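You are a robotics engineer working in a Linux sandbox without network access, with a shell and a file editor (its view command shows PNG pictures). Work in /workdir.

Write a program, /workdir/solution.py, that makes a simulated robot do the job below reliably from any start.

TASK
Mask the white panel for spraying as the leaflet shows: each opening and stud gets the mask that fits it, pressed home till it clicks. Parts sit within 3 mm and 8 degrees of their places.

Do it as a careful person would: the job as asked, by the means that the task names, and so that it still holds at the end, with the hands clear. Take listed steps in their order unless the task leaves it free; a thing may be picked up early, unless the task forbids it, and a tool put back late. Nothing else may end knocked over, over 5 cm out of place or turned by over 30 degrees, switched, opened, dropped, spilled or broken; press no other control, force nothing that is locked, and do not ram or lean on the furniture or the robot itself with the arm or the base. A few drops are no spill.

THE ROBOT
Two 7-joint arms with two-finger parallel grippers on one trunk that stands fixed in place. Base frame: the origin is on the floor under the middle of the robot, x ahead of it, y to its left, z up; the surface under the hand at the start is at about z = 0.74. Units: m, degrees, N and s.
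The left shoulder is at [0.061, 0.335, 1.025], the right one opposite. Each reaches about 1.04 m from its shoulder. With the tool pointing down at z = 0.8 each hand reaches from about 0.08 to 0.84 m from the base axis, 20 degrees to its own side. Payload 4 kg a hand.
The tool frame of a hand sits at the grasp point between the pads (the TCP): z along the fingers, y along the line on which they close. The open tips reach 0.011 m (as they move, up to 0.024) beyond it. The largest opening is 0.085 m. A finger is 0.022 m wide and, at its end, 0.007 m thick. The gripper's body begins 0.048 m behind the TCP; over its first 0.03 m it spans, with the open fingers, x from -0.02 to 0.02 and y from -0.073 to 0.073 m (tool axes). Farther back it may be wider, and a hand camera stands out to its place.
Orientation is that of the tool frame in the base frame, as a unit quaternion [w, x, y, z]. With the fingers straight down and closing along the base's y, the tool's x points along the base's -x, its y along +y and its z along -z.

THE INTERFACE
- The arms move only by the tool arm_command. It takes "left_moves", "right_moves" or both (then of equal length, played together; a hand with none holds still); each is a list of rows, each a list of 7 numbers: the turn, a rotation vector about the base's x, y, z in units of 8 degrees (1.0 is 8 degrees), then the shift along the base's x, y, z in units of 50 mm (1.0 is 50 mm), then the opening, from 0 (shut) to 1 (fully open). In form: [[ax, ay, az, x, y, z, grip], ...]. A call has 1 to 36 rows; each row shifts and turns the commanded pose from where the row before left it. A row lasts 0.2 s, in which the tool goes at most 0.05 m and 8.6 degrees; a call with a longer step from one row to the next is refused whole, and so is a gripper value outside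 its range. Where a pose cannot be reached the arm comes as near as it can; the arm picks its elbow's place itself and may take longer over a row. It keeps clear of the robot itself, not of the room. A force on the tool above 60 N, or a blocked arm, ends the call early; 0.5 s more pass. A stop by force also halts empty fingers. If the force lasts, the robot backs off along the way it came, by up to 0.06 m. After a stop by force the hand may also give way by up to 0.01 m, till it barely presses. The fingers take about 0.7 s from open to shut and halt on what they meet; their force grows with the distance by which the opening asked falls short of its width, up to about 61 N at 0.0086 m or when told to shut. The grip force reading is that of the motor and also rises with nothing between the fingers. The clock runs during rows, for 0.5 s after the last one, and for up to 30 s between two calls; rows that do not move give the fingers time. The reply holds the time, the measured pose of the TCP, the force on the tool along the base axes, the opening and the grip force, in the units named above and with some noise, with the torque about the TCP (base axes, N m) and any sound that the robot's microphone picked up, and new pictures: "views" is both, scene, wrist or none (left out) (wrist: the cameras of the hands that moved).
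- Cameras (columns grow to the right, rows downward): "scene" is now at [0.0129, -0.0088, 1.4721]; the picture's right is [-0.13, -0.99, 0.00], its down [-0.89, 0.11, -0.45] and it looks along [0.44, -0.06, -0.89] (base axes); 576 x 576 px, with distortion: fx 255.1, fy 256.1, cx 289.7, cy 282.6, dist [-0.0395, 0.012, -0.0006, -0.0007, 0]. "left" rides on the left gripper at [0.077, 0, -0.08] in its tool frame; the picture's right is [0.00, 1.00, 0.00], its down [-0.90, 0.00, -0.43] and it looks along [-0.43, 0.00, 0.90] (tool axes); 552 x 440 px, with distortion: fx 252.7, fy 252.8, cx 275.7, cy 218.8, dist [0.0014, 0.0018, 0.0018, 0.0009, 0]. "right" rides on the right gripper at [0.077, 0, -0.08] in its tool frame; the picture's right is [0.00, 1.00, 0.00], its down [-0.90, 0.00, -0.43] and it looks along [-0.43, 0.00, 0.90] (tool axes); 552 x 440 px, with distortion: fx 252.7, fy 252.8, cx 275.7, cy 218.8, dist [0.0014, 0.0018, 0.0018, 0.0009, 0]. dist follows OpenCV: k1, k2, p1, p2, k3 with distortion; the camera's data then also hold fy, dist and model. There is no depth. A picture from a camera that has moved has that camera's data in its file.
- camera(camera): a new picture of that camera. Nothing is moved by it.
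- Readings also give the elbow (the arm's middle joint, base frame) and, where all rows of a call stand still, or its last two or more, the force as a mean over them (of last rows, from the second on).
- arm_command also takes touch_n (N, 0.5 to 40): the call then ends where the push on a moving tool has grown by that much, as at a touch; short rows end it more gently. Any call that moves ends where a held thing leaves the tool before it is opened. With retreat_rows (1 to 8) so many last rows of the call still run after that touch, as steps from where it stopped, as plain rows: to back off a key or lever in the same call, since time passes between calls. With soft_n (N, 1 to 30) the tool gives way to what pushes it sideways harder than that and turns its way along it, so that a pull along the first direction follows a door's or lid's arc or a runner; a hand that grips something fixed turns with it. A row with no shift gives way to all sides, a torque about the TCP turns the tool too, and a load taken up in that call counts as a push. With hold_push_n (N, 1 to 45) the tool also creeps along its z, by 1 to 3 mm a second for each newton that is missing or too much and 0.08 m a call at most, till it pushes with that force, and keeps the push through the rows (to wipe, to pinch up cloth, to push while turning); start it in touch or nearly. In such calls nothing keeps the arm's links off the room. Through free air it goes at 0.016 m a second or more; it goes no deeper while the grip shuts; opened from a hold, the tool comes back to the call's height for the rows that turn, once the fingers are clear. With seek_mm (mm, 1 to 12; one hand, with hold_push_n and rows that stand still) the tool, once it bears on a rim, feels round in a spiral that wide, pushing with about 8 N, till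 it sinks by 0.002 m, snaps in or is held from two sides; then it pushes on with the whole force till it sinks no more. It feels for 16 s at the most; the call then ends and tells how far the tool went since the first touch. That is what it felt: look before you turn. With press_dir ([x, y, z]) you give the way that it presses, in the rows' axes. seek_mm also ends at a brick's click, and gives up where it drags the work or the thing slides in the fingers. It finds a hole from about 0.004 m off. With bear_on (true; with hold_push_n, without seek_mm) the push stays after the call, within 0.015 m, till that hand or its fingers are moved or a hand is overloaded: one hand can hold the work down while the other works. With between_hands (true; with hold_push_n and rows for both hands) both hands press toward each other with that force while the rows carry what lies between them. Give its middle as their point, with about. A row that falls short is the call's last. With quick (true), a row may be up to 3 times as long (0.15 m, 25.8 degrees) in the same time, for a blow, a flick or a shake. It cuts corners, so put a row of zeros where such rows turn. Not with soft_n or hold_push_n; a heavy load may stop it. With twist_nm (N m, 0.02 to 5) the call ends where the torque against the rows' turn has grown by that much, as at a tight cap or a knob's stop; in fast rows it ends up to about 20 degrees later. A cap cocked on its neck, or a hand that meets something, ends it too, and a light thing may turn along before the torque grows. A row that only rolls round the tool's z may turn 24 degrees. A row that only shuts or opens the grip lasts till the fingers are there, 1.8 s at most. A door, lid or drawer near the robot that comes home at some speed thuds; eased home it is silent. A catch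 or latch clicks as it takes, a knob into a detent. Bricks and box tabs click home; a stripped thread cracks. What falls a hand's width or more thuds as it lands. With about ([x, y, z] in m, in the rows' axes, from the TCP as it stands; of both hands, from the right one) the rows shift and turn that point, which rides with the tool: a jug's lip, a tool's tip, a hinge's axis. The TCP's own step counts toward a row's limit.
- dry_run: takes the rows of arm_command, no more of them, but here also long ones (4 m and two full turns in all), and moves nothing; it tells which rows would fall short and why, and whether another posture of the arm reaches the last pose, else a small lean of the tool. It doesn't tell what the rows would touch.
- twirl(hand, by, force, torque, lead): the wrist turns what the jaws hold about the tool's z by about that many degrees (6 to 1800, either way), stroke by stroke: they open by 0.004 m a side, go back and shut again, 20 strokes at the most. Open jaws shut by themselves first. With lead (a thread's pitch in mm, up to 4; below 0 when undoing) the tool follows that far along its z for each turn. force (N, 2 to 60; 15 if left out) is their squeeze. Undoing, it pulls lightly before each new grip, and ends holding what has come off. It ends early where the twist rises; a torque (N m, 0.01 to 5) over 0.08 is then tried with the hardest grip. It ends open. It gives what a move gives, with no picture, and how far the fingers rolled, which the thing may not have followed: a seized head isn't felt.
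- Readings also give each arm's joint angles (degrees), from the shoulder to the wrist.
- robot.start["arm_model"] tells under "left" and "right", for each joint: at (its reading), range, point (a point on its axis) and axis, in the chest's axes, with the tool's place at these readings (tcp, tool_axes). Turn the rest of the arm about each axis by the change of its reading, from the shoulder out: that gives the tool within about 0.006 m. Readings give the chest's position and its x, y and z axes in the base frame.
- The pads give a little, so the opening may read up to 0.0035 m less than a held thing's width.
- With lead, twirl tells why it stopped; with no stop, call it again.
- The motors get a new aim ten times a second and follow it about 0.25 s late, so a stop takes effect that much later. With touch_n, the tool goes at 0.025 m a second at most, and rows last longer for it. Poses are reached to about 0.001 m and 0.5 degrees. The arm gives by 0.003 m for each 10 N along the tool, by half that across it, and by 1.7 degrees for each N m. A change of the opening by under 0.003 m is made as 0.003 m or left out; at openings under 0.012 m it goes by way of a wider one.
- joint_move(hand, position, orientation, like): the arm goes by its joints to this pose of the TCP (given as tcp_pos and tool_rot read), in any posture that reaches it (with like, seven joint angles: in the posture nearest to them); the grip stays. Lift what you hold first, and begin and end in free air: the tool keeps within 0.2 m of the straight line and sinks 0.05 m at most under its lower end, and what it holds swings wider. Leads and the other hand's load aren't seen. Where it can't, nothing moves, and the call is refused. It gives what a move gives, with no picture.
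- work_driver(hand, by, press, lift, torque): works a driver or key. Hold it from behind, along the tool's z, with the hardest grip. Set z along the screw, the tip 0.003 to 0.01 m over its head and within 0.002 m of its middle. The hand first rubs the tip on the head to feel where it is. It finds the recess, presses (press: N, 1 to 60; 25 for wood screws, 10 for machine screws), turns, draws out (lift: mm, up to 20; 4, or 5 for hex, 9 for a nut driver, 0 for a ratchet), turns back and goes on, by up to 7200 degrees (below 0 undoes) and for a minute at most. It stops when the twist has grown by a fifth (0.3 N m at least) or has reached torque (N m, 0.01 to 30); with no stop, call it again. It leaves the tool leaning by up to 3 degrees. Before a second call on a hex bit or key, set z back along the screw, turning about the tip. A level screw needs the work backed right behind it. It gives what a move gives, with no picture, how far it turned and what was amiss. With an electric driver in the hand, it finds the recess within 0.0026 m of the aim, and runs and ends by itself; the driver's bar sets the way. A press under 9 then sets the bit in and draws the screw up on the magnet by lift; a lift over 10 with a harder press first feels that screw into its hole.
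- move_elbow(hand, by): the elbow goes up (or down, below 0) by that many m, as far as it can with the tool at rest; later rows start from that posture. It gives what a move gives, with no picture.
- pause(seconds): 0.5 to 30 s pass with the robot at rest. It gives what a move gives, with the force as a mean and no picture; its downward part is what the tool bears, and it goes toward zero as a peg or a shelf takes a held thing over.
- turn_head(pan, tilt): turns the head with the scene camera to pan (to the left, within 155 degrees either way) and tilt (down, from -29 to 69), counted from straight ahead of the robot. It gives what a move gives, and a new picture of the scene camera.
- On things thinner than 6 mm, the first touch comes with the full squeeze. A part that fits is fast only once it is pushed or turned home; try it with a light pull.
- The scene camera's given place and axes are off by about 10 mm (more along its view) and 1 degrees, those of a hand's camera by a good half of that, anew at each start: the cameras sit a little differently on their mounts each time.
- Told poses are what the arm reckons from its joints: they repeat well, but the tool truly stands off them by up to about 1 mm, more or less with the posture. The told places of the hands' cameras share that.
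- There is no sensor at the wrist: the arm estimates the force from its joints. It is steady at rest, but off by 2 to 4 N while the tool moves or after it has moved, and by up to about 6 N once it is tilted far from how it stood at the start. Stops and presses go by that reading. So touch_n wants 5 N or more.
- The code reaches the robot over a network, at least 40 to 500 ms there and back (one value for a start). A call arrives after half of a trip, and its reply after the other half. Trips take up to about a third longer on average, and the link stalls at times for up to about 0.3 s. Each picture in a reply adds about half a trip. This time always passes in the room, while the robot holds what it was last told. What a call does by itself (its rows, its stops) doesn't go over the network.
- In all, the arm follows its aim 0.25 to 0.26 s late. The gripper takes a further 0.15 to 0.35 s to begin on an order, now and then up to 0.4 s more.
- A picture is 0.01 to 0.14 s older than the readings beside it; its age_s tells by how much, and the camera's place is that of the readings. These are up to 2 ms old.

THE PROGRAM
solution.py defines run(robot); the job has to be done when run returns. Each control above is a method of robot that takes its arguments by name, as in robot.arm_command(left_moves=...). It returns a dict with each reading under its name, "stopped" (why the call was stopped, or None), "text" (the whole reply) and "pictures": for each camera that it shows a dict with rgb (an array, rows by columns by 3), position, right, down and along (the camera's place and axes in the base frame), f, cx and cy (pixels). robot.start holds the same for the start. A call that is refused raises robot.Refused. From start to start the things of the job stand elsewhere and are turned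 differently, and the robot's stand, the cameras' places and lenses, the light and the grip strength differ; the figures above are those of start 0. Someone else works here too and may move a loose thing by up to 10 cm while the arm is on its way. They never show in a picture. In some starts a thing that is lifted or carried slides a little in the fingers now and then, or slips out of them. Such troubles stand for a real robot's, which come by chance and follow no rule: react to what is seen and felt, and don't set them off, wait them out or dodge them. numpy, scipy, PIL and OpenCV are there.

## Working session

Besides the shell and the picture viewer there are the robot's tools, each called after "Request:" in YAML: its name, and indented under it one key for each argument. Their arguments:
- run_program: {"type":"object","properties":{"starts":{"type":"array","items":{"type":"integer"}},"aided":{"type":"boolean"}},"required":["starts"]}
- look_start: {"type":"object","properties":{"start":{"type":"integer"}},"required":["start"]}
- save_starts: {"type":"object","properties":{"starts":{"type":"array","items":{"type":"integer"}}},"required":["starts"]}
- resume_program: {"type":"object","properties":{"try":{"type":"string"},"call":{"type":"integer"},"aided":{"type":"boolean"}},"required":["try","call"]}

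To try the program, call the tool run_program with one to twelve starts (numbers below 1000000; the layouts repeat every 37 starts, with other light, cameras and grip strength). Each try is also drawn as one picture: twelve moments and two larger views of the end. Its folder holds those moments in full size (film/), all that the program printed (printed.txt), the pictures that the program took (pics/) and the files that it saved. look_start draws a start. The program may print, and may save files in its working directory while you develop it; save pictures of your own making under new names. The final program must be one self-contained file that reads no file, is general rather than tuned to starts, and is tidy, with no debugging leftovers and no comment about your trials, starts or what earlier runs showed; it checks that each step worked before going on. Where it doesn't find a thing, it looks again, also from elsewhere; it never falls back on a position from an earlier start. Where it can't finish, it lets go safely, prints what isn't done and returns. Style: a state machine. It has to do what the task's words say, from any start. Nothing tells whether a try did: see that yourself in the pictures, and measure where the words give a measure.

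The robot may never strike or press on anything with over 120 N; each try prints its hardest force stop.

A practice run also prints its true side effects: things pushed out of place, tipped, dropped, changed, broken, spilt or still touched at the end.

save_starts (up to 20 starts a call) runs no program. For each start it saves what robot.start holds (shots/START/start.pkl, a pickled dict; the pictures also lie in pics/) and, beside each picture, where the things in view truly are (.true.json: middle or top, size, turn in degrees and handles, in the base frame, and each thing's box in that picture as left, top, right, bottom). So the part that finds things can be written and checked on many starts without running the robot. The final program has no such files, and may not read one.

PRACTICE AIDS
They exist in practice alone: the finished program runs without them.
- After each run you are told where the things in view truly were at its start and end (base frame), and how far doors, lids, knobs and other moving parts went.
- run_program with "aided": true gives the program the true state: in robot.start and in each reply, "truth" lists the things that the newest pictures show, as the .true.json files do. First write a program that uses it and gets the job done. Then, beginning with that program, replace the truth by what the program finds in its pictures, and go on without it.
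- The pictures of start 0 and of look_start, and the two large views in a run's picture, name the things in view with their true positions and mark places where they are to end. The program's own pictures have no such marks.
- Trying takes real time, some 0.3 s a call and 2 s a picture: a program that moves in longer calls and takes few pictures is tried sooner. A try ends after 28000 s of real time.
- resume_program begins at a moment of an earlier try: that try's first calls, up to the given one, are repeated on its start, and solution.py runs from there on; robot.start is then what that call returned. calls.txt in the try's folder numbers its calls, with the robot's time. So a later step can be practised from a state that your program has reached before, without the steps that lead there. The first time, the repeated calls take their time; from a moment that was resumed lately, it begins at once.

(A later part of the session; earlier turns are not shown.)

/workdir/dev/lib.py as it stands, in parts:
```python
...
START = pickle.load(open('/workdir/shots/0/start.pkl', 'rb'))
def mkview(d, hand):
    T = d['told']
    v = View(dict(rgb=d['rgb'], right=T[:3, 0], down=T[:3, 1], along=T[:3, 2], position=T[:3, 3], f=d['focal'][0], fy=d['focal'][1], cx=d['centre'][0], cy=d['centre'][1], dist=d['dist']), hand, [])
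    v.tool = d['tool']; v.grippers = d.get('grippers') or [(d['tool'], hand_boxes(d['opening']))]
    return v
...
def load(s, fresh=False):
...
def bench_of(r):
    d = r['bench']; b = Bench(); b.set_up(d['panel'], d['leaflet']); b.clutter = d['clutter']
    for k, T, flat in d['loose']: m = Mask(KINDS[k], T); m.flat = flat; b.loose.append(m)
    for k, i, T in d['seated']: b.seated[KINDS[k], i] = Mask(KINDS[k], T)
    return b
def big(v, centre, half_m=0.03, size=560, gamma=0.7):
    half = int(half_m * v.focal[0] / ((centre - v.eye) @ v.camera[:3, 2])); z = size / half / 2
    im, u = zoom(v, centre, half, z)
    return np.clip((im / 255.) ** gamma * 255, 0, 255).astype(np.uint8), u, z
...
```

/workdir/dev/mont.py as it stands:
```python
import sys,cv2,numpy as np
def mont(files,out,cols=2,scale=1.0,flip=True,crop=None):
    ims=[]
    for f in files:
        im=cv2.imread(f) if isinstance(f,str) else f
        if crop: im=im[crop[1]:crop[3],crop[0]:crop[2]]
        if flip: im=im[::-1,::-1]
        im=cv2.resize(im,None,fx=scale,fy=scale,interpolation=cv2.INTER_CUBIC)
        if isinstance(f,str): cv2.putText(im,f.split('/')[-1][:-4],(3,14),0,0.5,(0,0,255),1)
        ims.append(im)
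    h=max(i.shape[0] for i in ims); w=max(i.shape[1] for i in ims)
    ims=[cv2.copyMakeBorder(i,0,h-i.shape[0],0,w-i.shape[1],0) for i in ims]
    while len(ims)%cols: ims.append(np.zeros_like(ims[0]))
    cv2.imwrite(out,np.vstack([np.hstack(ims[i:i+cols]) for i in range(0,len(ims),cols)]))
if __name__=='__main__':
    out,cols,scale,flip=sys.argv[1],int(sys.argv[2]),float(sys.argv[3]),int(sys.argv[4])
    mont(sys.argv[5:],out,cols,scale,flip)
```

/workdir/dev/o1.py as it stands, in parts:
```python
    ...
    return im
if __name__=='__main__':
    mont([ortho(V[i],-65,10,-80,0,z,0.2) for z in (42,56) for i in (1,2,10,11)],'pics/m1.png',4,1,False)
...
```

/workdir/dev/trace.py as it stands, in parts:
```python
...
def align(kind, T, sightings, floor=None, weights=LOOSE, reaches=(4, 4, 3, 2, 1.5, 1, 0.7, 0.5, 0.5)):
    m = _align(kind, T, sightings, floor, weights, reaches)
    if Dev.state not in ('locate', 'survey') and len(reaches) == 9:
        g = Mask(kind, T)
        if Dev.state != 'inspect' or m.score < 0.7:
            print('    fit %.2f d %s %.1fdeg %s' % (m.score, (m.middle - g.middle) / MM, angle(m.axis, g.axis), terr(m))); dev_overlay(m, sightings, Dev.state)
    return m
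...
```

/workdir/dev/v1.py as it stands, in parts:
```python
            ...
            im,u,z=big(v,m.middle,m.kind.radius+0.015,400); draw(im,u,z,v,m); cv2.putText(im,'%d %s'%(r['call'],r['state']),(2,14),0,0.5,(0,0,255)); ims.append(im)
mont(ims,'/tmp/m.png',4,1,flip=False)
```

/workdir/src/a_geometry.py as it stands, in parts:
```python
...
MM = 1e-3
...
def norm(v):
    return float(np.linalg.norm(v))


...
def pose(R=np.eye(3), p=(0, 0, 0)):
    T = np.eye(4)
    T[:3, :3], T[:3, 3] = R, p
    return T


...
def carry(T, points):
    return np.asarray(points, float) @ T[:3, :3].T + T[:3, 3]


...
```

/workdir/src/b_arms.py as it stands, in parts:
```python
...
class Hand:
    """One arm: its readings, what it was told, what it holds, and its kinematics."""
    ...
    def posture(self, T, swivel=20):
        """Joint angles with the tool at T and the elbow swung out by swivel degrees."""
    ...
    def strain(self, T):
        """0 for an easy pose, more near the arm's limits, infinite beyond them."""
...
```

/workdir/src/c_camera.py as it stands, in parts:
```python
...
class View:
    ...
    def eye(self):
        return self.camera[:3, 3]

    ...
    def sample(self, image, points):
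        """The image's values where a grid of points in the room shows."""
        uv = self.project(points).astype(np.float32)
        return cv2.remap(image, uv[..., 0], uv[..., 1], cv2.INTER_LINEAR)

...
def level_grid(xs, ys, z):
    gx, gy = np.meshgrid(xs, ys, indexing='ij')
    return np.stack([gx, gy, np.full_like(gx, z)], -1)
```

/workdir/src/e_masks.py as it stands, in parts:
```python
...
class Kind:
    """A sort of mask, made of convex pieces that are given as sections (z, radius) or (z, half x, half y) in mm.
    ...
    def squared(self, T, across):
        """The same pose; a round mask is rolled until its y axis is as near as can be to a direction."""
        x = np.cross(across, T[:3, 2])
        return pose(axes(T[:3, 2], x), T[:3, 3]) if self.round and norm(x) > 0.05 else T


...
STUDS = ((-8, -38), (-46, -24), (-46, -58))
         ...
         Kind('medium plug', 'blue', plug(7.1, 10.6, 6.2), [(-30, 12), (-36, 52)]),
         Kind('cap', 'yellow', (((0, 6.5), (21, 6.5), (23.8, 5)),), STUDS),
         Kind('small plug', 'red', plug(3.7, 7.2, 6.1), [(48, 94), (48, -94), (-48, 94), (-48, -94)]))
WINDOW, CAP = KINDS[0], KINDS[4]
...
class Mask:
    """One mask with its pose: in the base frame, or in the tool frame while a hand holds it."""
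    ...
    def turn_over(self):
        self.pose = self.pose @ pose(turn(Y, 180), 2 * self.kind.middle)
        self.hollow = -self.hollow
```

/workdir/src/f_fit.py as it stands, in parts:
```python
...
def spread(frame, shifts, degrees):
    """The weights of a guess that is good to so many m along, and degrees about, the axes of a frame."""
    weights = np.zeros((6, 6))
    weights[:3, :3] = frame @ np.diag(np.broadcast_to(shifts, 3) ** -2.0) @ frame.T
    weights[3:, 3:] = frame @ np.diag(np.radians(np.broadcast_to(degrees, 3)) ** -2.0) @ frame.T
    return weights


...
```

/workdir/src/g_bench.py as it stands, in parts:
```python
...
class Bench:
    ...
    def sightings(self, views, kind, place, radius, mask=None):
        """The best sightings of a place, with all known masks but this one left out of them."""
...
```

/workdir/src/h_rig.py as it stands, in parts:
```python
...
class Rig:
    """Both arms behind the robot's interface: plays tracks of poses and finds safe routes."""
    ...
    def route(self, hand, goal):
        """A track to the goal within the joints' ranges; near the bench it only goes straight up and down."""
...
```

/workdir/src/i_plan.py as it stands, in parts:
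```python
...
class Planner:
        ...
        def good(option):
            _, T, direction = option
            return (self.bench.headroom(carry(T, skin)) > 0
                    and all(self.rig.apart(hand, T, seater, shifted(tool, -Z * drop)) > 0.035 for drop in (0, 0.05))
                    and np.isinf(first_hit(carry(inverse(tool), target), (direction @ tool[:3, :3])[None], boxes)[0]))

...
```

Request:
run_program:
  starts: [7,9,11,12,13,17]
  aided: true

```text
start 7: the program ran to its end; ended at 93 s after 39 calls; force stops 0; side effects: none; picture: runs/012_start7/film.png
truly, at the start (base frame, m): window mask middle [0.722, 0.318, 0.755], turned 78.0 degrees; slot mask middle [0.659, 0.302, 0.748], turned 51.0 degrees; slot mask middle [0.707, 0.156, 0.748], turned 20.0 degrees; large masking plug middle [0.465, 0.018, 0.757], turned -179.0 degrees; medium masking plug middle [0.537, -0.032, 0.749], turned 115.0 degrees; medium masking plug middle [0.465, -0.144, 0.749], turned -106.0 degrees; masking cap middle [0.61, -0.317, 0.746], turned 106.0 degrees; masking cap middle [0.716, 0.041, 0.746], turned -65.0 degrees; masking cap middle [0.435, -0.235, 0.746], turned -167.0 degrees; small masking plug middle [0.525, 0.027, 0.747], turned -160.0 degrees; small masking plug middle [0.479, 0.243, 0.747], turned 17.0 degrees; small masking plug middle [0.593, 0.332, 0.747], turned 96.0 degrees; small masking plug middle [0.433, 0.242, 0.747], turned 124.0 degrees; retaining ring middle [0.54, -0.41, 0.748], turned 90.0 degrees; clogged nozzle middle [0.65, -0.437, 0.762], turned 90.0 degrees; sample cover middle [0.535, 0.46, 0.755], turned 0.0 degrees
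truly, at the end (base frame, m): window mask middle [0.722, 0.318, 0.755], turned 78.0 degrees; slot mask middle [0.659, 0.302, 0.748], turned 51.0 degrees; slot mask middle [0.707, 0.156, 0.748], turned 20.0 degrees; large masking plug middle [0.465, 0.018, 0.757], turned -179.0 degrees; medium masking plug middle [0.537, -0.032, 0.749], turned 115.0 degrees; medium masking plug middle [0.465, -0.144, 0.749], turned -106.0 degrees; masking cap middle [0.61, -0.317, 0.746], turned 106.0 degrees; masking cap middle [0.435, -0.235, 0.746], turned -167.0 degrees; small masking plug middle [0.525, 0.027, 0.747], turned -160.0 degrees; small masking plug middle [0.479, 0.243, 0.747], turned 17.0 degrees; small masking plug middle [0.593, 0.332, 0.747], turned 96.0 degrees; small masking plug middle [0.433, 0.242, 0.747], turned 124.0 degrees; leaflet middle [0.834, 0.0, 0.873], turned -90.0 degrees; retaining ring middle [0.54, -0.41, 0.748], turned 90.0 degrees; air cap middle [0.54, -0.49, 0.758], turned -90.0 degrees; clogged nozzle middle [0.65, -0.437, 0.762], turned 90.0 degrees
truly, parts that move: brown mailer right inner wall turns from 90 (shut) to 0 (open) degrees: 0 at the start, 0 to 0 on the way, 0 at the end
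[0 0s] LOCATE 
    found b0.94 p0.90 p0.92 g0.93 b0.89 b0.89 y0.88 y0.91 y0.90 r0.85 r0.86 r0.87 r0.86 panel [624.5  -0.8]
not done: 1 x window mask
not done: 2 x slot mask
not done: 1 x large plug
not done: 2 x medium plug
not done: 3 x cap
not done: 4 x small plug
END calls 39 sim 92 real 82 seated 0

start 9: the program ran to its end; ended at 88 s after 42 calls; force stops 0; side effects: none; picture: runs/012_start9/film.png
truly, at the start (base frame, m): window mask middle [0.481, 0.283, 0.755], turned -176.0 degrees; slot mask middle [0.481, 0.017, 0.748], turned -115.0 degrees; slot mask middle [0.395, 0.252, 0.748], turned -101.0 degrees; large masking plug middle [0.388, -0.202, 0.757], turned 111.0 degrees; medium masking plug middle [0.449, -0.146, 0.749], turned -129.0 degrees; medium masking plug middle [0.51, -0.39, 0.749], turned 86.0 degrees; masking cap middle [0.532, -0.252, 0.76], turned 172.0 degrees; masking cap middle [0.426, -0.274, 0.746], turned 57.0 degrees; masking cap middle [0.648, -0.361, 0.746], turned -88.0 degrees; small masking plug middle [0.433, 0.138, 0.747], turned 65.0 degrees; small masking plug middle [0.696, 0.207, 0.747], turned -136.0 degrees; small masking plug middle [0.418, -0.087, 0.747], turned -138.0 degrees; small masking plug middle [0.562, 0.303, 0.747], turned -111.0 degrees; leaflet middle [0.776, -0.067, 0.873], turned -90.0 degrees; retaining ring middle [0.49, -0.46, 0.748], turned 90.0 degrees; sample cover middle [0.485, 0.41, 0.755], turned 0.0 degrees
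truly, at the end (base frame, m): window mask middle [0.481, 0.283, 0.755], turned -176.0 degrees; slot mask middle [0.481, 0.017, 0.748], turned -115.0 degrees; slot mask middle [0.395, 0.252, 0.748], turned -101.0 degrees; large masking plug middle [0.388, -0.202, 0.757], turned 111.0 degrees; medium masking plug middle [0.449, -0.146, 0.749], turned -129.0 degrees; medium masking plug middle [0.51, -0.39, 0.749], turned 86.0 degrees; masking cap middle [0.532, -0.252, 0.76], turned 172.0 degrees; masking cap middle [0.426, -0.274, 0.746], turned 57.0 degrees; masking cap middle [0.648, -0.361, 0.746], turned -88.0 degrees; small masking plug middle [0.433, 0.138, 0.747], turned 65.0 degrees; small masking plug middle [0.696, 0.207, 0.747], turned -136.0 degrees; small masking plug middle [0.418, -0.087, 0.747], turned -138.0 degrees; small masking plug middle [0.562, 0.303, 0.747], turned -111.0 degrees; clogged nozzle middle [0.6, -0.487, 0.762], turned 90.0 degrees; new nozzle middle [0.6, -0.533, 0.762], turned 90.0 degrees; retaining ring middle [0.49, -0.46, 0.748], turned 90.0 degrees
truly, parts that move: brown mailer right inner wall turns from 90 (shut) to 0 (open) degrees: 0 at the start, 0 to 0 on the way, 0 at the end; brown mailer right wall top turns from 90 (shut) to 0 (open) degrees: 0 at the start, 0 to 0 on the way, 0 at the end
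[0 0s] LOCATE 
    found b0.93 p0.89 p0.92 g0.91 b0.89 b0.91 y0.90 y0.88 y0.88 r0.86 r0.85 r0.85 r0.84 panel [575.1 -49.9]
not done: 1 x window mask
not done: 2 x slot mask
not done: 1 x large plug
not done: 2 x medium plug
not done: 3 x cap
not done: 4 x small plug
END calls 42 sim 88 real 86 seated 0

start 11: the program ran to its end; ended at 60 s after 34 calls; force stops 0; side effects: none; picture: runs/012_start11/film.png
truly, at the start (base frame, m): window mask middle [0.732, 0.328, 0.755], turned 116.0 degrees; slot mask middle [0.529, 0.015, 0.748], turned 59.0 degrees; slot mask middle [0.536, 0.331, 0.748], turned 115.0 degrees; large masking plug middle [0.67, -0.225, 0.761], turned -90.0 degrees; medium masking plug middle [0.53, -0.112, 0.749], turned -127.0 degrees; medium masking plug middle [0.458, -0.048, 0.749], turned 155.0 degrees; masking cap middle [0.577, -0.323, 0.746], turned 123.0 degrees; masking cap middle [0.507, -0.307, 0.746], turned -11.0 degrees; masking cap middle [0.481, 0.031, 0.746], turned -65.0 degrees; small masking plug middle [0.449, 0.274, 0.747], turned 50.0 degrees; small masking plug middle [0.458, 0.104, 0.747], turned 18.0 degrees; small masking plug middle [0.52, 0.151, 0.747], turned 109.0 degrees; small masking plug middle [0.527, -0.038, 0.747], turned -139.0 degrees; sample cover middle [0.535, 0.46, 0.755], turned 0.0 degrees; leaflet middle [0.818, -0.023, 0.873], turned -89.0 degrees; retaining ring middle [0.54, -0.41, 0.748], turned 90.0 degrees
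truly, at the end (base frame, m): window mask middle [0.732, 0.328, 0.755], turned 116.0 degrees; slot mask middle [0.529, 0.015, 0.748], turned 59.0 degrees; slot mask middle [0.536, 0.331, 0.748], turned 115.0 degrees; large masking plug middle [0.67, -0.225, 0.761], turned -90.0 degrees; medium masking plug middle [0.53, -0.112, 0.749], turned -127.0 degrees; medium masking plug middle [0.458, -0.048, 0.749], turned 155.0 degrees; masking cap middle [0.577, -0.323, 0.746], turned 123.0 degrees; masking cap middle [0.507, -0.307, 0.746], turned -11.0 degrees; masking cap middle [0.481, 0.031, 0.746], turned -65.0 degrees; small masking plug middle [0.449, 0.274, 0.747], turned 50.0 degrees; small masking plug middle [0.458, 0.104, 0.747], turned 18.0 degrees; small masking plug middle [0.52, 0.151, 0.747], turned 109.0 degrees; small masking plug middle [0.527, -0.038, 0.747], turned -139.0 degrees; retaining ring middle [0.54, -0.41, 0.748], turned 90.0 degrees; air cap middle [0.54, -0.49, 0.758], turned -90.0 degrees; clogged nozzle middle [0.65, -0.437, 0.762], turned 90.0 degrees
truly, parts that move: brown mailer right inner wall turns from 90 (shut) to 0 (open) degrees: 0 at the start, 0 to 0 on the way, 0 at the end; brown mailer right wall top turns from 90 (shut) to 0 (open) degrees: 0 at the start, 0 to 0 on the way, 0 at the end
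[0 0s] LOCATE 
    found b0.71 p0.91 p0.89 g0.94 b0.90 b0.91 y0.90 y0.89 y0.90 r0.87 r0.87 r0.88 r0.86 panel [624.7  -0.2]
    text: left hand out of reach, approached as far as the arm can: row 3 (row 3: joint 6, 7 at its end (1 is at the shoulder); short by 0.021 m and 4.0 degrees)
the right arm fell short
    text: left hand out of reach, approached as far as the arm can: row 1 (row 1: joint 6, 7 at its end (1 is at the shoulder); short by 0.034 m and 7.0 degrees)
the right arm fell short
    text: left hand out of reach, approached as far as the arm can: row 1 (row 1: joint 6, 7 at its end (1 is at the shoulder); short by 0.033 m and 6.0 degrees)
the hands are in each other's way
    text: left hand out of reach, approached as far as the arm can: row 1 (row 1: joint 6, 7 at its end (1 is at the shoulder); short by 0.033 m and 6.0 degrees)
the right arm fell short
    text: left hand out of reach, approached as far as the arm can: row 1 (row 1: joint 6, 7 at its end (1 is at the shoulder); short by 0.032 m and 6.0 degrees)
the right arm fell short
    text: left hand out of reach, approached as far as the arm can: row 1 (row 1: joint 6, 7 at its end (1 is at the shoulder); short by 0.033 m and 6.0 degrees)
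the right arm fell short
    text: left hand out of reach, approached as far as the arm can: row 1 (row 1: joint 6, 7 at its end (1 is at the shoulder); short by 0.038 m and 7.0 degrees)
the right arm fell short
    text: left hand out of reach, approached as far as the arm can: row 1 (row 1: joint 6, 7 at its end (1 is at the shoulder); short by 0.037 m and 7.0 degrees)
the right arm fell short
not done: 1 x window mask
not done: 2 x slot mask
not done: 1 x large plug
not done: 2 x medium plug
not done: 3 x cap
not done: 4 x small plug
END calls 34 sim 60 real 61 seated 0

start 12: the program ran to its end; ended at 76 s after 41 calls; force stops 0; side effects: none; picture: runs/012_start12/film.png
truly, at the start (base frame, m): window mask middle [0.515, 0.125, 0.755], turned 94.0 degrees; slot mask middle [0.476, 0.437, 0.748], turned -96.0 degrees; slot mask middle [0.442, 0.308, 0.748], turned 21.0 degrees; large masking plug middle [0.565, -0.235, 0.757], turned 155.0 degrees; medium masking plug middle [0.441, 0.127, 0.749], turned -15.0 degrees; medium masking plug middle [0.765, -0.195, 0.749], turned -76.0 degrees; masking cap middle [0.536, 0.018, 0.746], turned -172.0 degrees; masking cap middle [0.448, 0.022, 0.746], turned 170.0 degrees; masking cap middle [0.503, -0.044, 0.746], turned -45.0 degrees; small masking plug middle [0.467, 0.177, 0.747], turned -88.0 degrees; small masking plug middle [0.659, 0.424, 0.747], turned 180.0 degrees; small masking plug middle [0.489, 0.056, 0.747], turned -58.0 degrees; retaining ring middle [0.54, -0.31, 0.748], turned 90.0 degrees; leaflet middle [0.836, 0.108, 0.873], turned -91.0 degrees; air cap middle [0.54, -0.39, 0.758], turned -90.0 degrees; clogged nozzle middle [0.65, -0.337, 0.762], turned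 90.0 degrees
truly, at the end (base frame, m): window mask middle [0.515, 0.125, 0.755], turned 94.0 degrees; slot mask middle [0.476, 0.437, 0.748], turned -96.0 degrees; slot mask middle [0.442, 0.308, 0.748], turned 21.0 degrees; large masking plug middle [0.565, -0.235, 0.757], turned 155.0 degrees; medium masking plug middle [0.441, 0.127, 0.749], turned -15.0 degrees; medium masking plug middle [0.765, -0.195, 0.749], turned -76.0 degrees; masking cap middle [0.536, 0.018, 0.746], turned -172.0 degrees; masking cap middle [0.503, -0.044, 0.746], turned -45.0 degrees; small masking plug middle [0.467, 0.177, 0.747], turned -88.0 degrees; small masking plug middle [0.659, 0.424, 0.747], turned 180.0 degrees; small masking plug middle [0.489, 0.056, 0.747], turned -58.0 degrees; air cap middle [0.54, -0.39, 0.758], turned -90.0 degrees; retaining ring middle [0.54, -0.31, 0.748], turned 90.0 degrees; leaflet middle [0.836, 0.108, 0.873], turned -91.0 degrees; new nozzle middle [0.65, -0.383, 0.762], turned 90.0 degrees; clogged nozzle middle [0.65, -0.337, 0.762], turned 90.0 degrees
truly, parts that move: brown mailer right inner wall turns from 90 (shut) to 0 (open) degrees: 0 at the start, 0 to 0 on the way, 0 at the end; brown mailer right wall top turns from 90 (shut) to 0 (open) degrees: 0 at the start, 0 to 0 on the way, 0 at the end
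[0 0s] LOCATE 
    found b0.94 p0.89 p0.89 g0.94 b0.88 b0.87 y0.88 y0.88 y0.91 r0.86 r0.86 r0.84 panel [625.3  99.7]
not done: 1 x window mask
not done: 2 x slot mask
not done: 1 x large plug
not done: 2 x medium plug
not done: 3 x cap
not done: 4 x small plug
END calls 41 sim 76 real 76 seated 0

start 13: the program ran to its end; ended at 67 s after 39 calls; force stops 0; side effects: none; picture: runs/012_start13/film.png
truly, at the start (base frame, m): window mask middle [0.412, 0.062, 0.755], turned 92.0 degrees; slot mask middle [0.663, 0.275, 0.748], turned 49.0 degrees; slot mask middle [0.51, 0.29, 0.748], turned 161.0 degrees; large masking plug middle [0.417, -0.148, 0.757], turned 131.0 degrees; medium masking plug middle [0.482, -0.046, 0.749], turned 143.0 degrees; medium masking plug middle [0.737, -0.24, 0.749], turned -3.0 degrees; masking cap middle [0.476, -0.13, 0.746], turned 75.0 degrees; masking cap middle [0.706, -0.324, 0.746], turned -17.0 degrees; masking cap middle [0.509, -0.356, 0.746], turned -118.0 degrees; small masking plug middle [0.477, 0.032, 0.747], turned -152.0 degrees; small masking plug middle [0.397, -0.079, 0.747], turned -99.0 degrees; small masking plug middle [0.412, 0.141, 0.747], turned 151.0 degrees; small masking plug middle [0.478, 0.106, 0.747], turned -15.0 degrees; sample cover middle [0.485, 0.41, 0.755], turned 0.0 degrees; retaining ring middle [0.49, -0.46, 0.748], turned 90.0 degrees; clogged nozzle middle [0.6, -0.487, 0.762], turned 90.0 degrees
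truly, at the end (base frame, m): window mask middle [0.412, 0.062, 0.755], turned 92.0 degrees; slot mask middle [0.663, 0.275, 0.748], turned 49.0 degrees; slot mask middle [0.51, 0.29, 0.748], turned 161.0 degrees; large masking plug middle [0.417, -0.148, 0.757], turned 131.0 degrees; medium masking plug middle [0.482, -0.046, 0.749], turned 143.0 degrees; medium masking plug middle [0.737, -0.24, 0.749], turned -3.0 degrees; masking cap middle [0.476, -0.13, 0.746], turned 75.0 degrees; masking cap middle [0.706, -0.324, 0.746], turned -17.0 degrees; masking cap middle [0.509, -0.356, 0.746], turned -118.0 degrees; small masking plug middle [0.477, 0.032, 0.747], turned -152.0 degrees; small masking plug middle [0.397, -0.079, 0.747], turned -99.0 degrees; small masking plug middle [0.412, 0.141, 0.747], turned 151.0 degrees; small masking plug middle [0.478, 0.106, 0.747], turned -15.0 degrees; clogged nozzle middle [0.6, -0.487, 0.762], turned 90.0 degrees; sample cover middle [0.485, 0.41, 0.755], turned 0.0 degrees; brown mailer right inner wall middle [0.365, 0.493, 0.741], turned to 0.0 degrees (shut 90.0, open 0.0)
truly, parts that move: brown mailer right inner wall turns from 90 (shut) to 0 (open) degrees: 0 at the start, 0 to 0 on the way, 0 at the end; brown mailer right wall top turns from 90 (shut) to 0 (open) degrees: 0 at the start, 0 to 0 on the way, 0 at the end
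[0 0s] LOCATE 
    found b0.92 p0.90 p0.90 g0.93 b0.89 b0.90 y0.91 y0.90 y0.89 r0.86 r0.85 r0.88 r0.87 panel [575.3 -50.2]
not done: 1 x window mask
not done: 2 x slot mask
not done: 1 x large plug
not done: 2 x medium plug
not done: 3 x cap
not done: 4 x small plug
END calls 39 sim 67 real 66 seated 0

start 17: the program ran to its end; ended at 102 s after 44 calls; force stops 0; side effects: none; picture: runs/012_start17/film.png
truly, at the start (base frame, m): window mask middle [0.501, 0.425, 0.755], turned -27.0 degrees; slot mask middle [0.392, 0.404, 0.748], turned -135.0 degrees; slot mask middle [0.609, 0.251, 0.748], turned 172.0 degrees; large masking plug middle [0.454, -0.05, 0.757], turned 85.0 degrees; medium masking plug middle [0.441, -0.223, 0.749], turned 74.0 degrees; medium masking plug middle [0.52, -0.047, 0.749], turned -136.0 degrees; masking cap middle [0.4, -0.081, 0.746], turned 44.0 degrees; masking cap middle [0.48, 0.005, 0.746], turned -94.0 degrees; masking cap middle [0.43, -0.1, 0.746], turned -116.0 degrees; small masking plug middle [0.398, 0.144, 0.747], turned -82.0 degrees; small masking plug middle [0.416, 0.336, 0.747], turned -71.0 degrees; small masking plug middle [0.449, 0.087, 0.747], turned 98.0 degrees; small masking plug middle [0.397, 0.273, 0.747], turned -95.0 degrees; sample cover middle [0.485, 0.56, 0.755], turned 0.0 degrees
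truly, at the end (base frame, m): window mask middle [0.501, 0.425, 0.755], turned -27.0 degrees; slot mask middle [0.392, 0.404, 0.748], turned -135.0 degrees; slot mask middle [0.609, 0.251, 0.748], turned 172.0 degrees; large masking plug middle [0.454, -0.05, 0.757], turned 85.0 degrees; medium masking plug middle [0.441, -0.223, 0.749], turned 74.0 degrees; medium masking plug middle [0.52, -0.047, 0.749], turned -136.0 degrees; masking cap middle [0.4, -0.081, 0.746], turned 44.0 degrees; masking cap middle [0.48, 0.005, 0.746], turned -94.0 degrees; masking cap middle [0.43, -0.1, 0.746], turned -116.0 degrees; small masking plug middle [0.398, 0.144, 0.747], turned -82.0 degrees; small masking plug middle [0.416, 0.336, 0.747], turned -71.0 degrees; small masking plug middle [0.449, 0.087, 0.747], turned 98.0 degrees; small masking plug middle [0.397, 0.273, 0.747], turned -95.0 degrees; sample cover middle [0.485, 0.56, 0.755], turned 0.0 degrees; leaflet middle [0.775, 0.062, 0.873], turned -88.0 degrees; retaining ring middle [0.49, -0.31, 0.748], turned 90.0 degrees
truly, parts that move: brown mailer right inner wall turns from 90 (shut) to 0 (open) degrees: 0 at the start, 0 to 0 on the way, 0 at the end
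[0 0s] LOCATE 
    found b0.93 p0.88 p0.87 g0.92 b0.90 b0.90 y0.89 y0.91 y0.90 r0.86 r0.84 r0.83 r0.85 panel [575.5 100.3]
not done: 1 x window mask
not done: 2 x slot mask
not done: 1 x large plug
not done: 2 x medium plug
not done: 3 x cap
not done: 4 x small plug
END calls 44 sim 102 real 88 seated 0
```

```bash
cd /workdir; cat > dev/h1.py <<'E'
import sys; sys.path.insert(0,'dev')
from lib import *
def view_of(d):
    h = Hand(d['hand'], START); h.mount_error, h.white, h.pose = d['mount'], d['white'], d['tool']
    v = mkview(d, h); v.local, v.doubt = d['local'], d['doubt']; return v
L=[]
for f in sorted(glob.glob('runs/012*/caps.pkl')):
    d=pickle.load(open(f,'rb')); b=bench_of(d)
    for l in d['looks']:
        v=view_of(l['view']); v.doubt=0.3*MM
        cap=min(b.loose,key=lambda m:norm(m.pose[:3,3]-l['cap'][:3,3]))
        S=b.sightings([v],CAP,cap.middle,0.025,cap)
        if not S: continue
        m=align(CAP,cap.pose,S,b.floor,spread(np.eye(3),4*MM,(0.1,0.1,15)))
        o=min((o for o in l['truth'] if o['name']=='masking cap'),key=lambda o:norm(m.middle-o['centre']))
        L.append((v,S,m,l['sign'],l['el'],l['hollow'],o['yaw'],f))
if __name__=='__main__':
    ims=[]
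    for i,(v,S,m,sign,el,ho,yaw,f) in enumerate(L):
        im,u,z=big(v,m.middle+sign*0.012*m.axis,0.011,130,1.0)
        az=np.degrees(np.arctan2(*(sign*m.axis)[1::-1]))
        cv2.putText(im,'%d s%d %.1f'%(i,sign,ho),(2,12),0,0.4,(0,0,255)); cv2.putText(im,'%d'%((az-yaw)%360),(2,126),0,0.4,(0,0,255)); ims.append(im)
    mont(ims,'/tmp/m.png',12,1,flip=False)
E
python3 dev/h1.py
```

```text
(no output)
```

View /tmp/m.png

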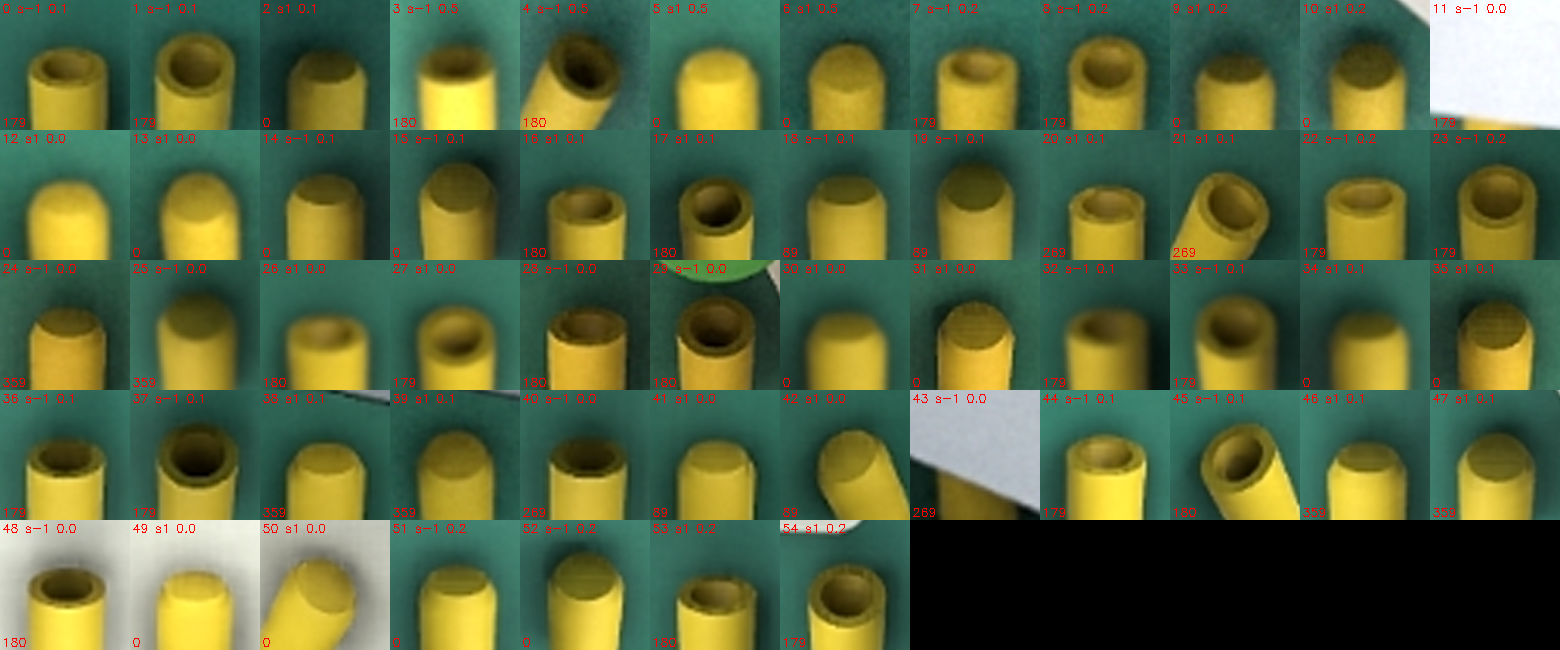

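```bash
cd /workdir; cat > dev/h2.py <<'E'
import sys; sys.path.insert(0,'dev')
from h1 import *
def feats(v,S,m,sign):
    # model placed so that the seen end is the top (closed hypothesis) or the foot (open hypothesis)
    a=Mask(CAP,m.pose); 
    if sign<0: a.turn_over()
    b=Mask(CAP,a.pose); b.turn_over()
    w=spread(np.eye(3),3*MM,(0.1,0.1,3))
    a=align(CAP,a.pose,S,bench.floor if 0 else None,w,(2,1,0.5,0.5)); b=align(CAP,b.pose,S,None,w,(2,1,0.5,0.5))
    g=level_grid(np.arange(-4,4.1,0.5),np.arange(-4,4.1,0.5),0).reshape(-1,3)
    out=[b.score-a.score]
    img=np.log(v.rgb[...,:2].mean(2).astype(np.float32)+8)
    T=CAP.squared(a.pose,np.cross(a.axis,v.eye-a.middle))
    for rx,ry in ((2,4),(3,4),(3.5,3.5)):
        p=g[np.hypot(g[:,0]/rx,g[:,1]/ry)<=1]
        vals=[v.sample(img,carry(T,(p+(dx,0,0))*MM+Z*CAP.top)[None])[0].std() for dx in (-1,-0.5,0,0.5,1)]
        out+= [vals[2],min(vals)]
    return out
bench=None
rows=[]
for i,(v,S,m,sign,el,ho,yaw,f) in enumerate(L):
    az=np.degrees(np.arctan2(*(sign*m.axis)[1::-1])); op=135<(az-yaw)%360<315
    rows.append([el,op,i]+feats(v,S,m,sign))
for r in sorted(rows): print(r[:3],np.round(r[3:],3))
E
python3 dev/h2.py
```

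```text
[42, np.False_, 6] [-0.005  0.062  0.057  0.09   0.077  0.1    0.089]
[42, np.False_, 10] [-0.004  0.051  0.05   0.08   0.077  0.093  0.091]
[42, np.False_, 13] [-0.003  0.064  0.059  0.093  0.081  0.108  0.095]
[42, np.False_, 15] [-0.017  0.084  0.078  0.104  0.091  0.112  0.1  ]
[42, np.False_, 19] [-0.012  0.062  0.055  0.094  0.074  0.112  0.087]
[42, np.False_, 25] [-0.     0.092  0.08   0.119  0.099  0.133  0.118]
[42, np.False_, 31] [-0.013  0.066  0.058  0.09   0.07   0.102  0.079]
[42, np.False_, 35] [-0.01   0.092  0.068  0.125  0.095  0.143  0.108]
[42, np.False_, 39] [-0.004  0.072  0.069  0.103  0.09   0.115  0.101]
[42, np.False_, 42] [-0.011  0.074  0.065  0.095  0.085  0.105  0.094]
[42, np.False_, 47] [-0.007  0.068  0.065  0.107  0.091  0.123  0.105]
[42, np.False_, 50] [-0.008  0.049  0.036  0.076  0.056  0.087  0.066]
[42, np.False_, 52] [-0.007  0.073  0.057  0.104  0.08   0.12   0.092]
[42, np.True_, 1] [0.003 0.178 0.133 0.19  0.144 0.193 0.152]
[42, np.True_, 4] [0.006 0.19  0.101 0.268 0.168 0.301 0.214]
[42, np.True_, 8] [0.006 0.137 0.086 0.163 0.121 0.172 0.144]
[42, np.True_, 17] [0.009 0.269 0.2   0.313 0.222 0.341 0.239]
[42, np.True_, 21] [0.011 0.15  0.119 0.154 0.128 0.157 0.144]
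[42, np.True_, 23] [0.01  0.155 0.125 0.175 0.135 0.183 0.145]
[42, np.True_, 27] [0.009 0.112 0.096 0.14  0.124 0.16  0.142]
[42, np.True_, 29] [0.01  0.155 0.124 0.197 0.143 0.234 0.162]
[42, np.True_, 33] [0.012 0.162 0.1   0.186 0.125 0.199 0.141]
[42, np.True_, 37] [0.007 0.156 0.088 0.222 0.143 0.258 0.169]
[42, np.True_, 45] [0.007 0.215 0.167 0.257 0.187 0.282 0.205]
[42, np.True_, 54] [0.007 0.217 0.168 0.212 0.175 0.212 0.181]
[62, np.False_, 2] [-0.008  0.07   0.062  0.095  0.086  0.105  0.102]
[62, np.False_, 5] [-0.007  0.044  0.038  0.065  0.054  0.076  0.065]
[62, np.False_, 9] [-0.009  0.061  0.06   0.08   0.08   0.096  0.096]
[62, np.False_, 12] [0.    0.044 0.044 0.064 0.063 0.076 0.073]
[62, np.False_, 14] [-0.015  0.07   0.06   0.083  0.075  0.085  0.081]
[62, np.False_, 18] [-0.011  0.05   0.043  0.07   0.06   0.079  0.073]
[62, np.False_, 24] [-0.013  0.084  0.074  0.099  0.092  0.103  0.1  ]
[62, np.False_, 30] [-0.008  0.061  0.061  0.088  0.086  0.103  0.102]
[62, np.False_, 34] [0.004 0.068 0.068 0.095 0.095 0.113 0.112]
[62, np.False_, 38] [-0.014  0.053  0.042  0.074  0.062  0.083  0.072]
[62, np.False_, 41] [-0.017  0.045  0.038  0.062  0.051  0.07   0.061]
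[62, np.False_, 46] [-0.014  0.075  0.058  0.087  0.075  0.092  0.084]
[62, np.False_, 49] [-0.014  0.042  0.036  0.057  0.047  0.066  0.054]
[62, np.False_, 51] [-0.015  0.064  0.046  0.077  0.068  0.088  0.082]
[62, np.True_, 0] [0.013 0.123 0.084 0.126 0.1   0.122 0.107]
[62, np.True_, 3] [0.005 0.057 0.038 0.08  0.056 0.092 0.066]
[62, np.True_, 7] [0.014 0.125 0.12  0.128 0.128 0.132 0.13 ]
[62, np.True_, 11] [0.004 0.004 0.004 0.005 0.004 0.005 0.004]
[62, np.True_, 16] [0.01  0.153 0.132 0.156 0.145 0.153 0.148]
[62, np.True_, 20] [0.016 0.08  0.079 0.091 0.089 0.103 0.093]
[62, np.True_, 22] [0.016 0.054 0.054 0.068 0.068 0.08  0.075]
[62, np.True_, 26] [0.016 0.098 0.098 0.113 0.104 0.123 0.101]
[62, np.True_, 28] [0.02  0.109 0.109 0.123 0.117 0.129 0.111]
[62, np.True_, 32] [0.021 0.113 0.083 0.118 0.102 0.117 0.109]
[62, np.True_, 36] [0.015 0.06  0.051 0.078 0.062 0.083 0.063]
[62, np.True_, 40] [0.013 0.076 0.076 0.089 0.081 0.091 0.07 ]
[62, np.True_, 43] [0.008 0.009 0.009 0.01  0.01  0.011 0.011]
[62, np.True_, 44] [0.02  0.137 0.123 0.136 0.127 0.13  0.124]
[62, np.True_, 48] [0.008 0.099 0.098 0.131 0.131 0.143 0.141]
[62, np.True_, 53] [0.02  0.165 0.159 0.187 0.187 0.196 0.19 ]
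```

```bash
cd /workdir; cat > dev/h3.py <<'E'
import sys; sys.path.insert(0,'dev')
from h1 import *
w=spread(np.eye(3),3*MM,(0.1,0.1,3))
D=[]
for i,(v,S,m,sign,el,ho,yaw,f) in enumerate(L):
    if i in (11,43): continue
    az=np.degrees(np.arctan2(*(sign*m.axis)[1::-1])); op=135<(az-yaw)%360<315
    a=Mask(CAP,m.pose)
    if (sign<0)!=op: a.turn_over()
    D.append((v,S,a,op,el))
for r,L1,r2,top in [(6.5,21,5,23.8),(6.5,20,5,23.8),(6.5,20,5,24),(6.5,19,5,24),(6.5,20,4.5,24),(6.4,20,5,24),(6.3,20,5,24),(6.3,20,4.8,23.6),(6.4,20,4.8,23.6),(6.4,20.5,4.8,23.6),(6.4,20,4.6,23.6)]:
    K=Kind('cap','yellow',(((0,r),(L1,r),(top,r2)),),STUDS); good=[];d=[]
    for v,S,a,op,el in D:
        for s in S: s.kind=K
        b=Mask(K,a.pose); b.turn_over()
        g=align(K,a.pose,S,None,w,(2,1,0.5,0.5)).score; bb=align(K,b.pose,S,None,w,(2,1,0.5,0.5)).score
        good.append(g); d.append(g-bb)
    d=np.array(d); el=np.array([x[4] for x in D])
    print(r,L1,r2,top,'score %.4f'%np.mean(good),'diff62 %.4f±%.4f min %.4f'%(d[el==62].mean(),d[el==62].std(),d[el==62].min()),'diff42 %.4f±%.4f min %.4f'%(d[el==42].mean(),d[el==42].std(),d[el==42].min()))
E
python3 dev/h3.py
```

```text
6.5 21 5 23.8 score 0.9410 diff62 0.0124±0.0058 min -0.0040 diff42 0.0080±0.0037 min 0.0002
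6.5 20 5 23.8 score 0.9395 diff62 0.0152±0.0063 min 0.0021 diff42 0.0103±0.0047 min -0.0010
6.5 20 5 24 score 0.9385 diff62 0.0147±0.0069 min -0.0025 diff42 0.0109±0.0056 min -0.0023
6.5 19 5 24 score 0.9359 diff62 0.0157±0.0098 min -0.0057 diff42 0.0119±0.0073 min -0.0057
6.5 20 4.5 24 score 0.9387 diff62 0.0178±0.0067 min 0.0047 diff42 0.0107±0.0042 min 0.0017
6.4 20 5 24 score 0.9382 diff62 0.0155±0.0092 min -0.0041 diff42 0.0096±0.0069 min -0.0054
6.3 20 5 24 score 0.9361 diff62 0.0153±0.0113 min -0.0050 diff42 0.0099±0.0088 min -0.0051
6.3 20 4.8 23.6 score 0.9398 diff62 0.0160±0.0093 min 0.0008 diff42 0.0107±0.0069 min -0.0033
6.4 20 4.8 23.6 score 0.9404 diff62 0.0165±0.0067 min 0.0054 diff42 0.0103±0.0048 min 0.0003
6.4 20.5 4.8 23.6 score 0.9415 diff62 0.0151±0.0057 min 0.0049 diff42 0.0083±0.0035 min 0.0009
6.4 20 4.6 23.6 score 0.9401 diff62 0.0166±0.0072 min -0.0014 diff42 0.0104±0.0040 min 0.0019
```

```bash
cd /workdir; sed -i 's/(((0, 6.5), (21, 6.5), (23.8, 5)),)/(((0, 6.45), (20.3, 6.45), (23.7, 4.7)),)/' src/e_masks.py; cat > dev/h2.py <<'E'
import sys; sys.path.insert(0,'dev')
from h1 import *
def feats(v,S,m,sign):
    a=Mask(CAP,m.pose); 
    if sign<0: a.turn_over()
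    b=Mask(CAP,a.pose); b.turn_over()
    w=spread(np.eye(3),3*MM,(0.1,0.1,3))
    a=align(CAP,a.pose,S,None,w,(2,1,0.5,0.5)); b=align(CAP,b.pose,S,None,w,(2,1,0.5,0.5))
    g=level_grid(np.arange(-5,5.1,0.5),np.arange(-5,5.1,0.5),0).reshape(-1,3)
    out=[b.score-a.score]
    img=np.log(cv2.GaussianBlur(v.rgb[...,:2].mean(2).astype(np.float32),(0,0),0.5)+8)
    T=CAP.squared(a.pose,np.cross(a.axis,v.eye-a.middle))
    for rx,ry in ((2,4),(3,4),(3.5,4.2),(2,4.6)):
        p=g[np.hypot(g[:,0]/rx,g[:,1]/ry)<=1]; A=np.column_stack([p[:,:2],np.ones(len(p))])
        def rms(dx):
            y=v.sample(img,carry(T,(p+(dx,0,0))*MM+Z*CAP.top)[None])[0]
            return (y-A@np.linalg.lstsq(A,y,rcond=None)[0]).std()
        vals=[rms(dx) for dx in (-1,-0.5,0,0.5,1)]
        out+= [vals[2],min(vals)]
    return out
rows=[]
for i,(v,S,m,sign,el,ho,yaw,f) in enumerate(L):
    az=np.degrees(np.arctan2(*(sign*m.axis)[1::-1])); op=135<(az-yaw)%360<315
    rows.append([el,int(op),i]+feats(v,S,m,sign))
for r in sorted(rows): print(r[:3],np.round(r[3:],3))
E
python3 dev/h2.py
```

```text
[42, 0, 6] [-0.006  0.014  0.012  0.016  0.016  0.019  0.019  0.015  0.013]
[42, 0, 10] [-0.005  0.027  0.025  0.027  0.026  0.029  0.026  0.028  0.026]
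[42, 0, 13] [-0.004  0.021  0.021  0.022  0.021  0.027  0.025  0.031  0.03 ]
[42, 0, 15] [-0.01   0.02   0.017  0.021  0.02   0.022  0.022  0.021  0.019]
[42, 0, 19] [-0.006  0.023  0.018  0.029  0.022  0.034  0.026  0.024  0.02 ]
[42, 0, 25] [-0.002  0.019  0.015  0.029  0.021  0.035  0.028  0.019  0.017]
[42, 0, 31] [-0.013  0.023  0.019  0.029  0.02   0.032  0.026  0.029  0.024]
[42, 0, 35] [-0.008  0.037  0.029  0.04   0.034  0.041  0.038  0.038  0.032]
[42, 0, 39] [-0.005  0.021  0.021  0.022  0.021  0.025  0.025  0.027  0.027]
[42, 0, 42] [-0.011  0.027  0.024  0.026  0.025  0.027  0.026  0.028  0.028]
[42, 0, 47] [-0.008  0.021  0.014  0.022  0.02   0.022  0.022  0.022  0.017]
[42, 0, 50] [-0.008  0.015  0.011  0.02   0.017  0.024  0.022  0.015  0.013]
[42, 0, 52] [-0.008  0.03   0.023  0.033  0.026  0.036  0.031  0.033  0.027]
[42, 1, 1] [0.005 0.063 0.049 0.084 0.05  0.105 0.073 0.083 0.078]
[42, 1, 4] [0.008 0.087 0.078 0.146 0.137 0.176 0.162 0.093 0.079]
[42, 1, 8] [0.011 0.059 0.037 0.095 0.049 0.116 0.068 0.066 0.048]
[42, 1, 17] [0.009 0.112 0.098 0.175 0.135 0.215 0.184 0.141 0.133]
[42, 1, 21] [0.012 0.063 0.049 0.086 0.052 0.1   0.067 0.075 0.066]
[42, 1, 23] [0.013 0.068 0.046 0.091 0.051 0.106 0.065 0.082 0.056]
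[42, 1, 27] [0.011 0.078 0.048 0.112 0.084 0.136 0.118 0.09  0.061]
[42, 1, 29] [0.013 0.08  0.068 0.123 0.101 0.155 0.131 0.093 0.082]
[42, 1, 33] [0.016 0.07  0.051 0.099 0.07  0.122 0.099 0.084 0.074]
[42, 1, 37] [0.008 0.066 0.066 0.123 0.104 0.16  0.136 0.079 0.074]
[42, 1, 45] [0.01  0.091 0.065 0.147 0.094 0.178 0.134 0.115 0.088]
[42, 1, 54] [0.009 0.091 0.069 0.116 0.066 0.135 0.091 0.111 0.091]
[62, 0, 2] [-0.009  0.037  0.035  0.039  0.037  0.043  0.042  0.043  0.037]
[62, 0, 5] [-0.008  0.008  0.008  0.013  0.01   0.021  0.013  0.019  0.016]
[62, 0, 9] [-0.009  0.021  0.02   0.022  0.021  0.025  0.025  0.021  0.021]
[62, 0, 12] [-0.005  0.021  0.02   0.021  0.02   0.029  0.023  0.034  0.028]
[62, 0, 14] [-0.017  0.019  0.016  0.021  0.019  0.023  0.021  0.019  0.017]
[62, 0, 18] [-0.012  0.012  0.012  0.013  0.013  0.017  0.016  0.014  0.013]
[62, 0, 24] [-0.017  0.023  0.023  0.024  0.022  0.029  0.028  0.031  0.029]
[62, 0, 30] [-0.009  0.008  0.006  0.011  0.008  0.017  0.013  0.021  0.015]
[62, 0, 34] [0.002 0.009 0.007 0.012 0.012 0.015 0.015 0.012 0.011]
[62, 0, 38] [-0.014  0.015  0.014  0.016  0.016  0.022  0.019  0.021  0.02 ]
[62, 0, 41] [-0.017  0.021  0.019  0.023  0.019  0.028  0.022  0.028  0.023]
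[62, 0, 46] [-0.012  0.022  0.022  0.023  0.022  0.023  0.022  0.022  0.021]
[62, 0, 49] [-0.013  0.013  0.013  0.015  0.014  0.017  0.015  0.014  0.014]
[62, 0, 51] [-0.015  0.013  0.013  0.017  0.017  0.021  0.019  0.015  0.015]
[62, 1, 0] [0.016 0.065 0.06  0.079 0.067 0.093 0.082 0.077 0.073]
[62, 1, 3] [0.014 0.028 0.028 0.045 0.045 0.062 0.062 0.04  0.036]
[62, 1, 7] [0.021 0.072 0.063 0.083 0.067 0.097 0.079 0.082 0.075]
[62, 1, 11] [0.002 0.002 0.002 0.003 0.002 0.003 0.003 0.003 0.002]
[62, 1, 16] [0.02  0.094 0.089 0.106 0.094 0.12  0.11  0.107 0.102]
[62, 1, 20] [0.021 0.067 0.055 0.086 0.06  0.101 0.075 0.077 0.066]
[62, 1, 22] [0.02  0.041 0.027 0.065 0.037 0.08  0.053 0.047 0.033]
[62, 1, 26] [0.011 0.072 0.065 0.076 0.069 0.085 0.077 0.079 0.071]
[62, 1, 28] [0.025 0.085 0.078 0.092 0.081 0.101 0.093 0.095 0.09 ]
[62, 1, 32] [0.027 0.071 0.063 0.081 0.074 0.096 0.09  0.083 0.069]
[62, 1, 36] [0.019 0.035 0.033 0.042 0.038 0.062 0.059 0.061 0.058]
[62, 1, 40] [0.016 0.066 0.061 0.072 0.07  0.089 0.086 0.083 0.081]
[62, 1, 43] [0.005 0.006 0.005 0.006 0.005 0.006 0.006 0.006 0.005]
[62, 1, 44] [0.026 0.087 0.079 0.09  0.079 0.105 0.092 0.107 0.099]
[62, 1, 48] [0.017 0.074 0.068 0.077 0.073 0.094 0.093 0.104 0.101]
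[62, 1, 53] [0.02  0.085 0.07  0.117 0.08  0.138 0.11  0.105 0.096]
```

```bash
cd /workdir; cat > /tmp/t.py <<'E'
import sys; sys.path.insert(0,'dev')
from lib import *
d=pickle.load(open('runs/012_start11/caps.pkl','rb')); b=bench_of(d)
print([(l['view']['hand'],l['el'],l['sign']) for l in d['looks']])
rig=Rig(FakeRobot,b)
l=[l for l in d['looks'] if l['view']['hand']=='left'][-1]
h=rig.hands[0]; h.pose=l['view']['tool']; h.joints=h.posture(h.pose); print(h.pose,h.joints.round(), h.strain(h.pose))
for T in rig.route(h,h.park): print(T[:3,3].round(3),h.posture(T).round(),h.strain(T))
E
python3 /tmp/t.py; tail -22 runs/012_start11/calls.txt | head -12
```

```text
[('right', 62, -1), ('left', 42, -1), ('left', 62, 1)]
[[ 0.3658 -0.9089 -0.2     0.4722]
 [-0.8018 -0.4169  0.4281  0.0472]
 [-0.4725  0.0037 -0.8813  0.8555]
 [ 0.      0.      0.      1.    ]] [ 31.  57. -24.  60.  27.  94.  11.] 0.0604856808576208
[0.464 0.086 0.867] [ 25.  50. -26.  72.  27.  87.  18.] 4.265028073739329e-06
[0.456 0.126 0.879] [ 19.  44. -28.  82.  27.  81.  26.] 0.0
[0.448 0.165 0.89 ] [ 12.  39. -31.  90.  28.  76.  35.] 0.0
[0.44  0.204 0.902] [  3.  34. -35.  97.  28.  71.  46.] 0.0
[0.432 0.243 0.914] [ -7.  29. -39. 102.  27.  68.  57.] 0.0
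[0.424 0.282 0.925] [-19.  26. -45. 107.  26.  65.  71.] 0.0
[0.416 0.322 0.937] [-32.  22. -51. 110.  25.  63.  86.] 0.0
[0.408 0.361 0.948] [-46.  20. -56. 111.  22.  61. 102.] 0.0
[0.4  0.4  0.96] [-59.  19. -61. 111.  19.  61. 120.] 0.0
13 14.0 s arm_command
14 14.1 s camera
15 14.4 s camera
16 18.6 s arm_command
17 18.9 s camera
18 22.1 s arm_command
19 22.3 s camera
20 35.6 s arm_command
21 35.8 s camera
22 43.5 s arm_command
23 43.7 s camera
24 50.1 s arm_command
```

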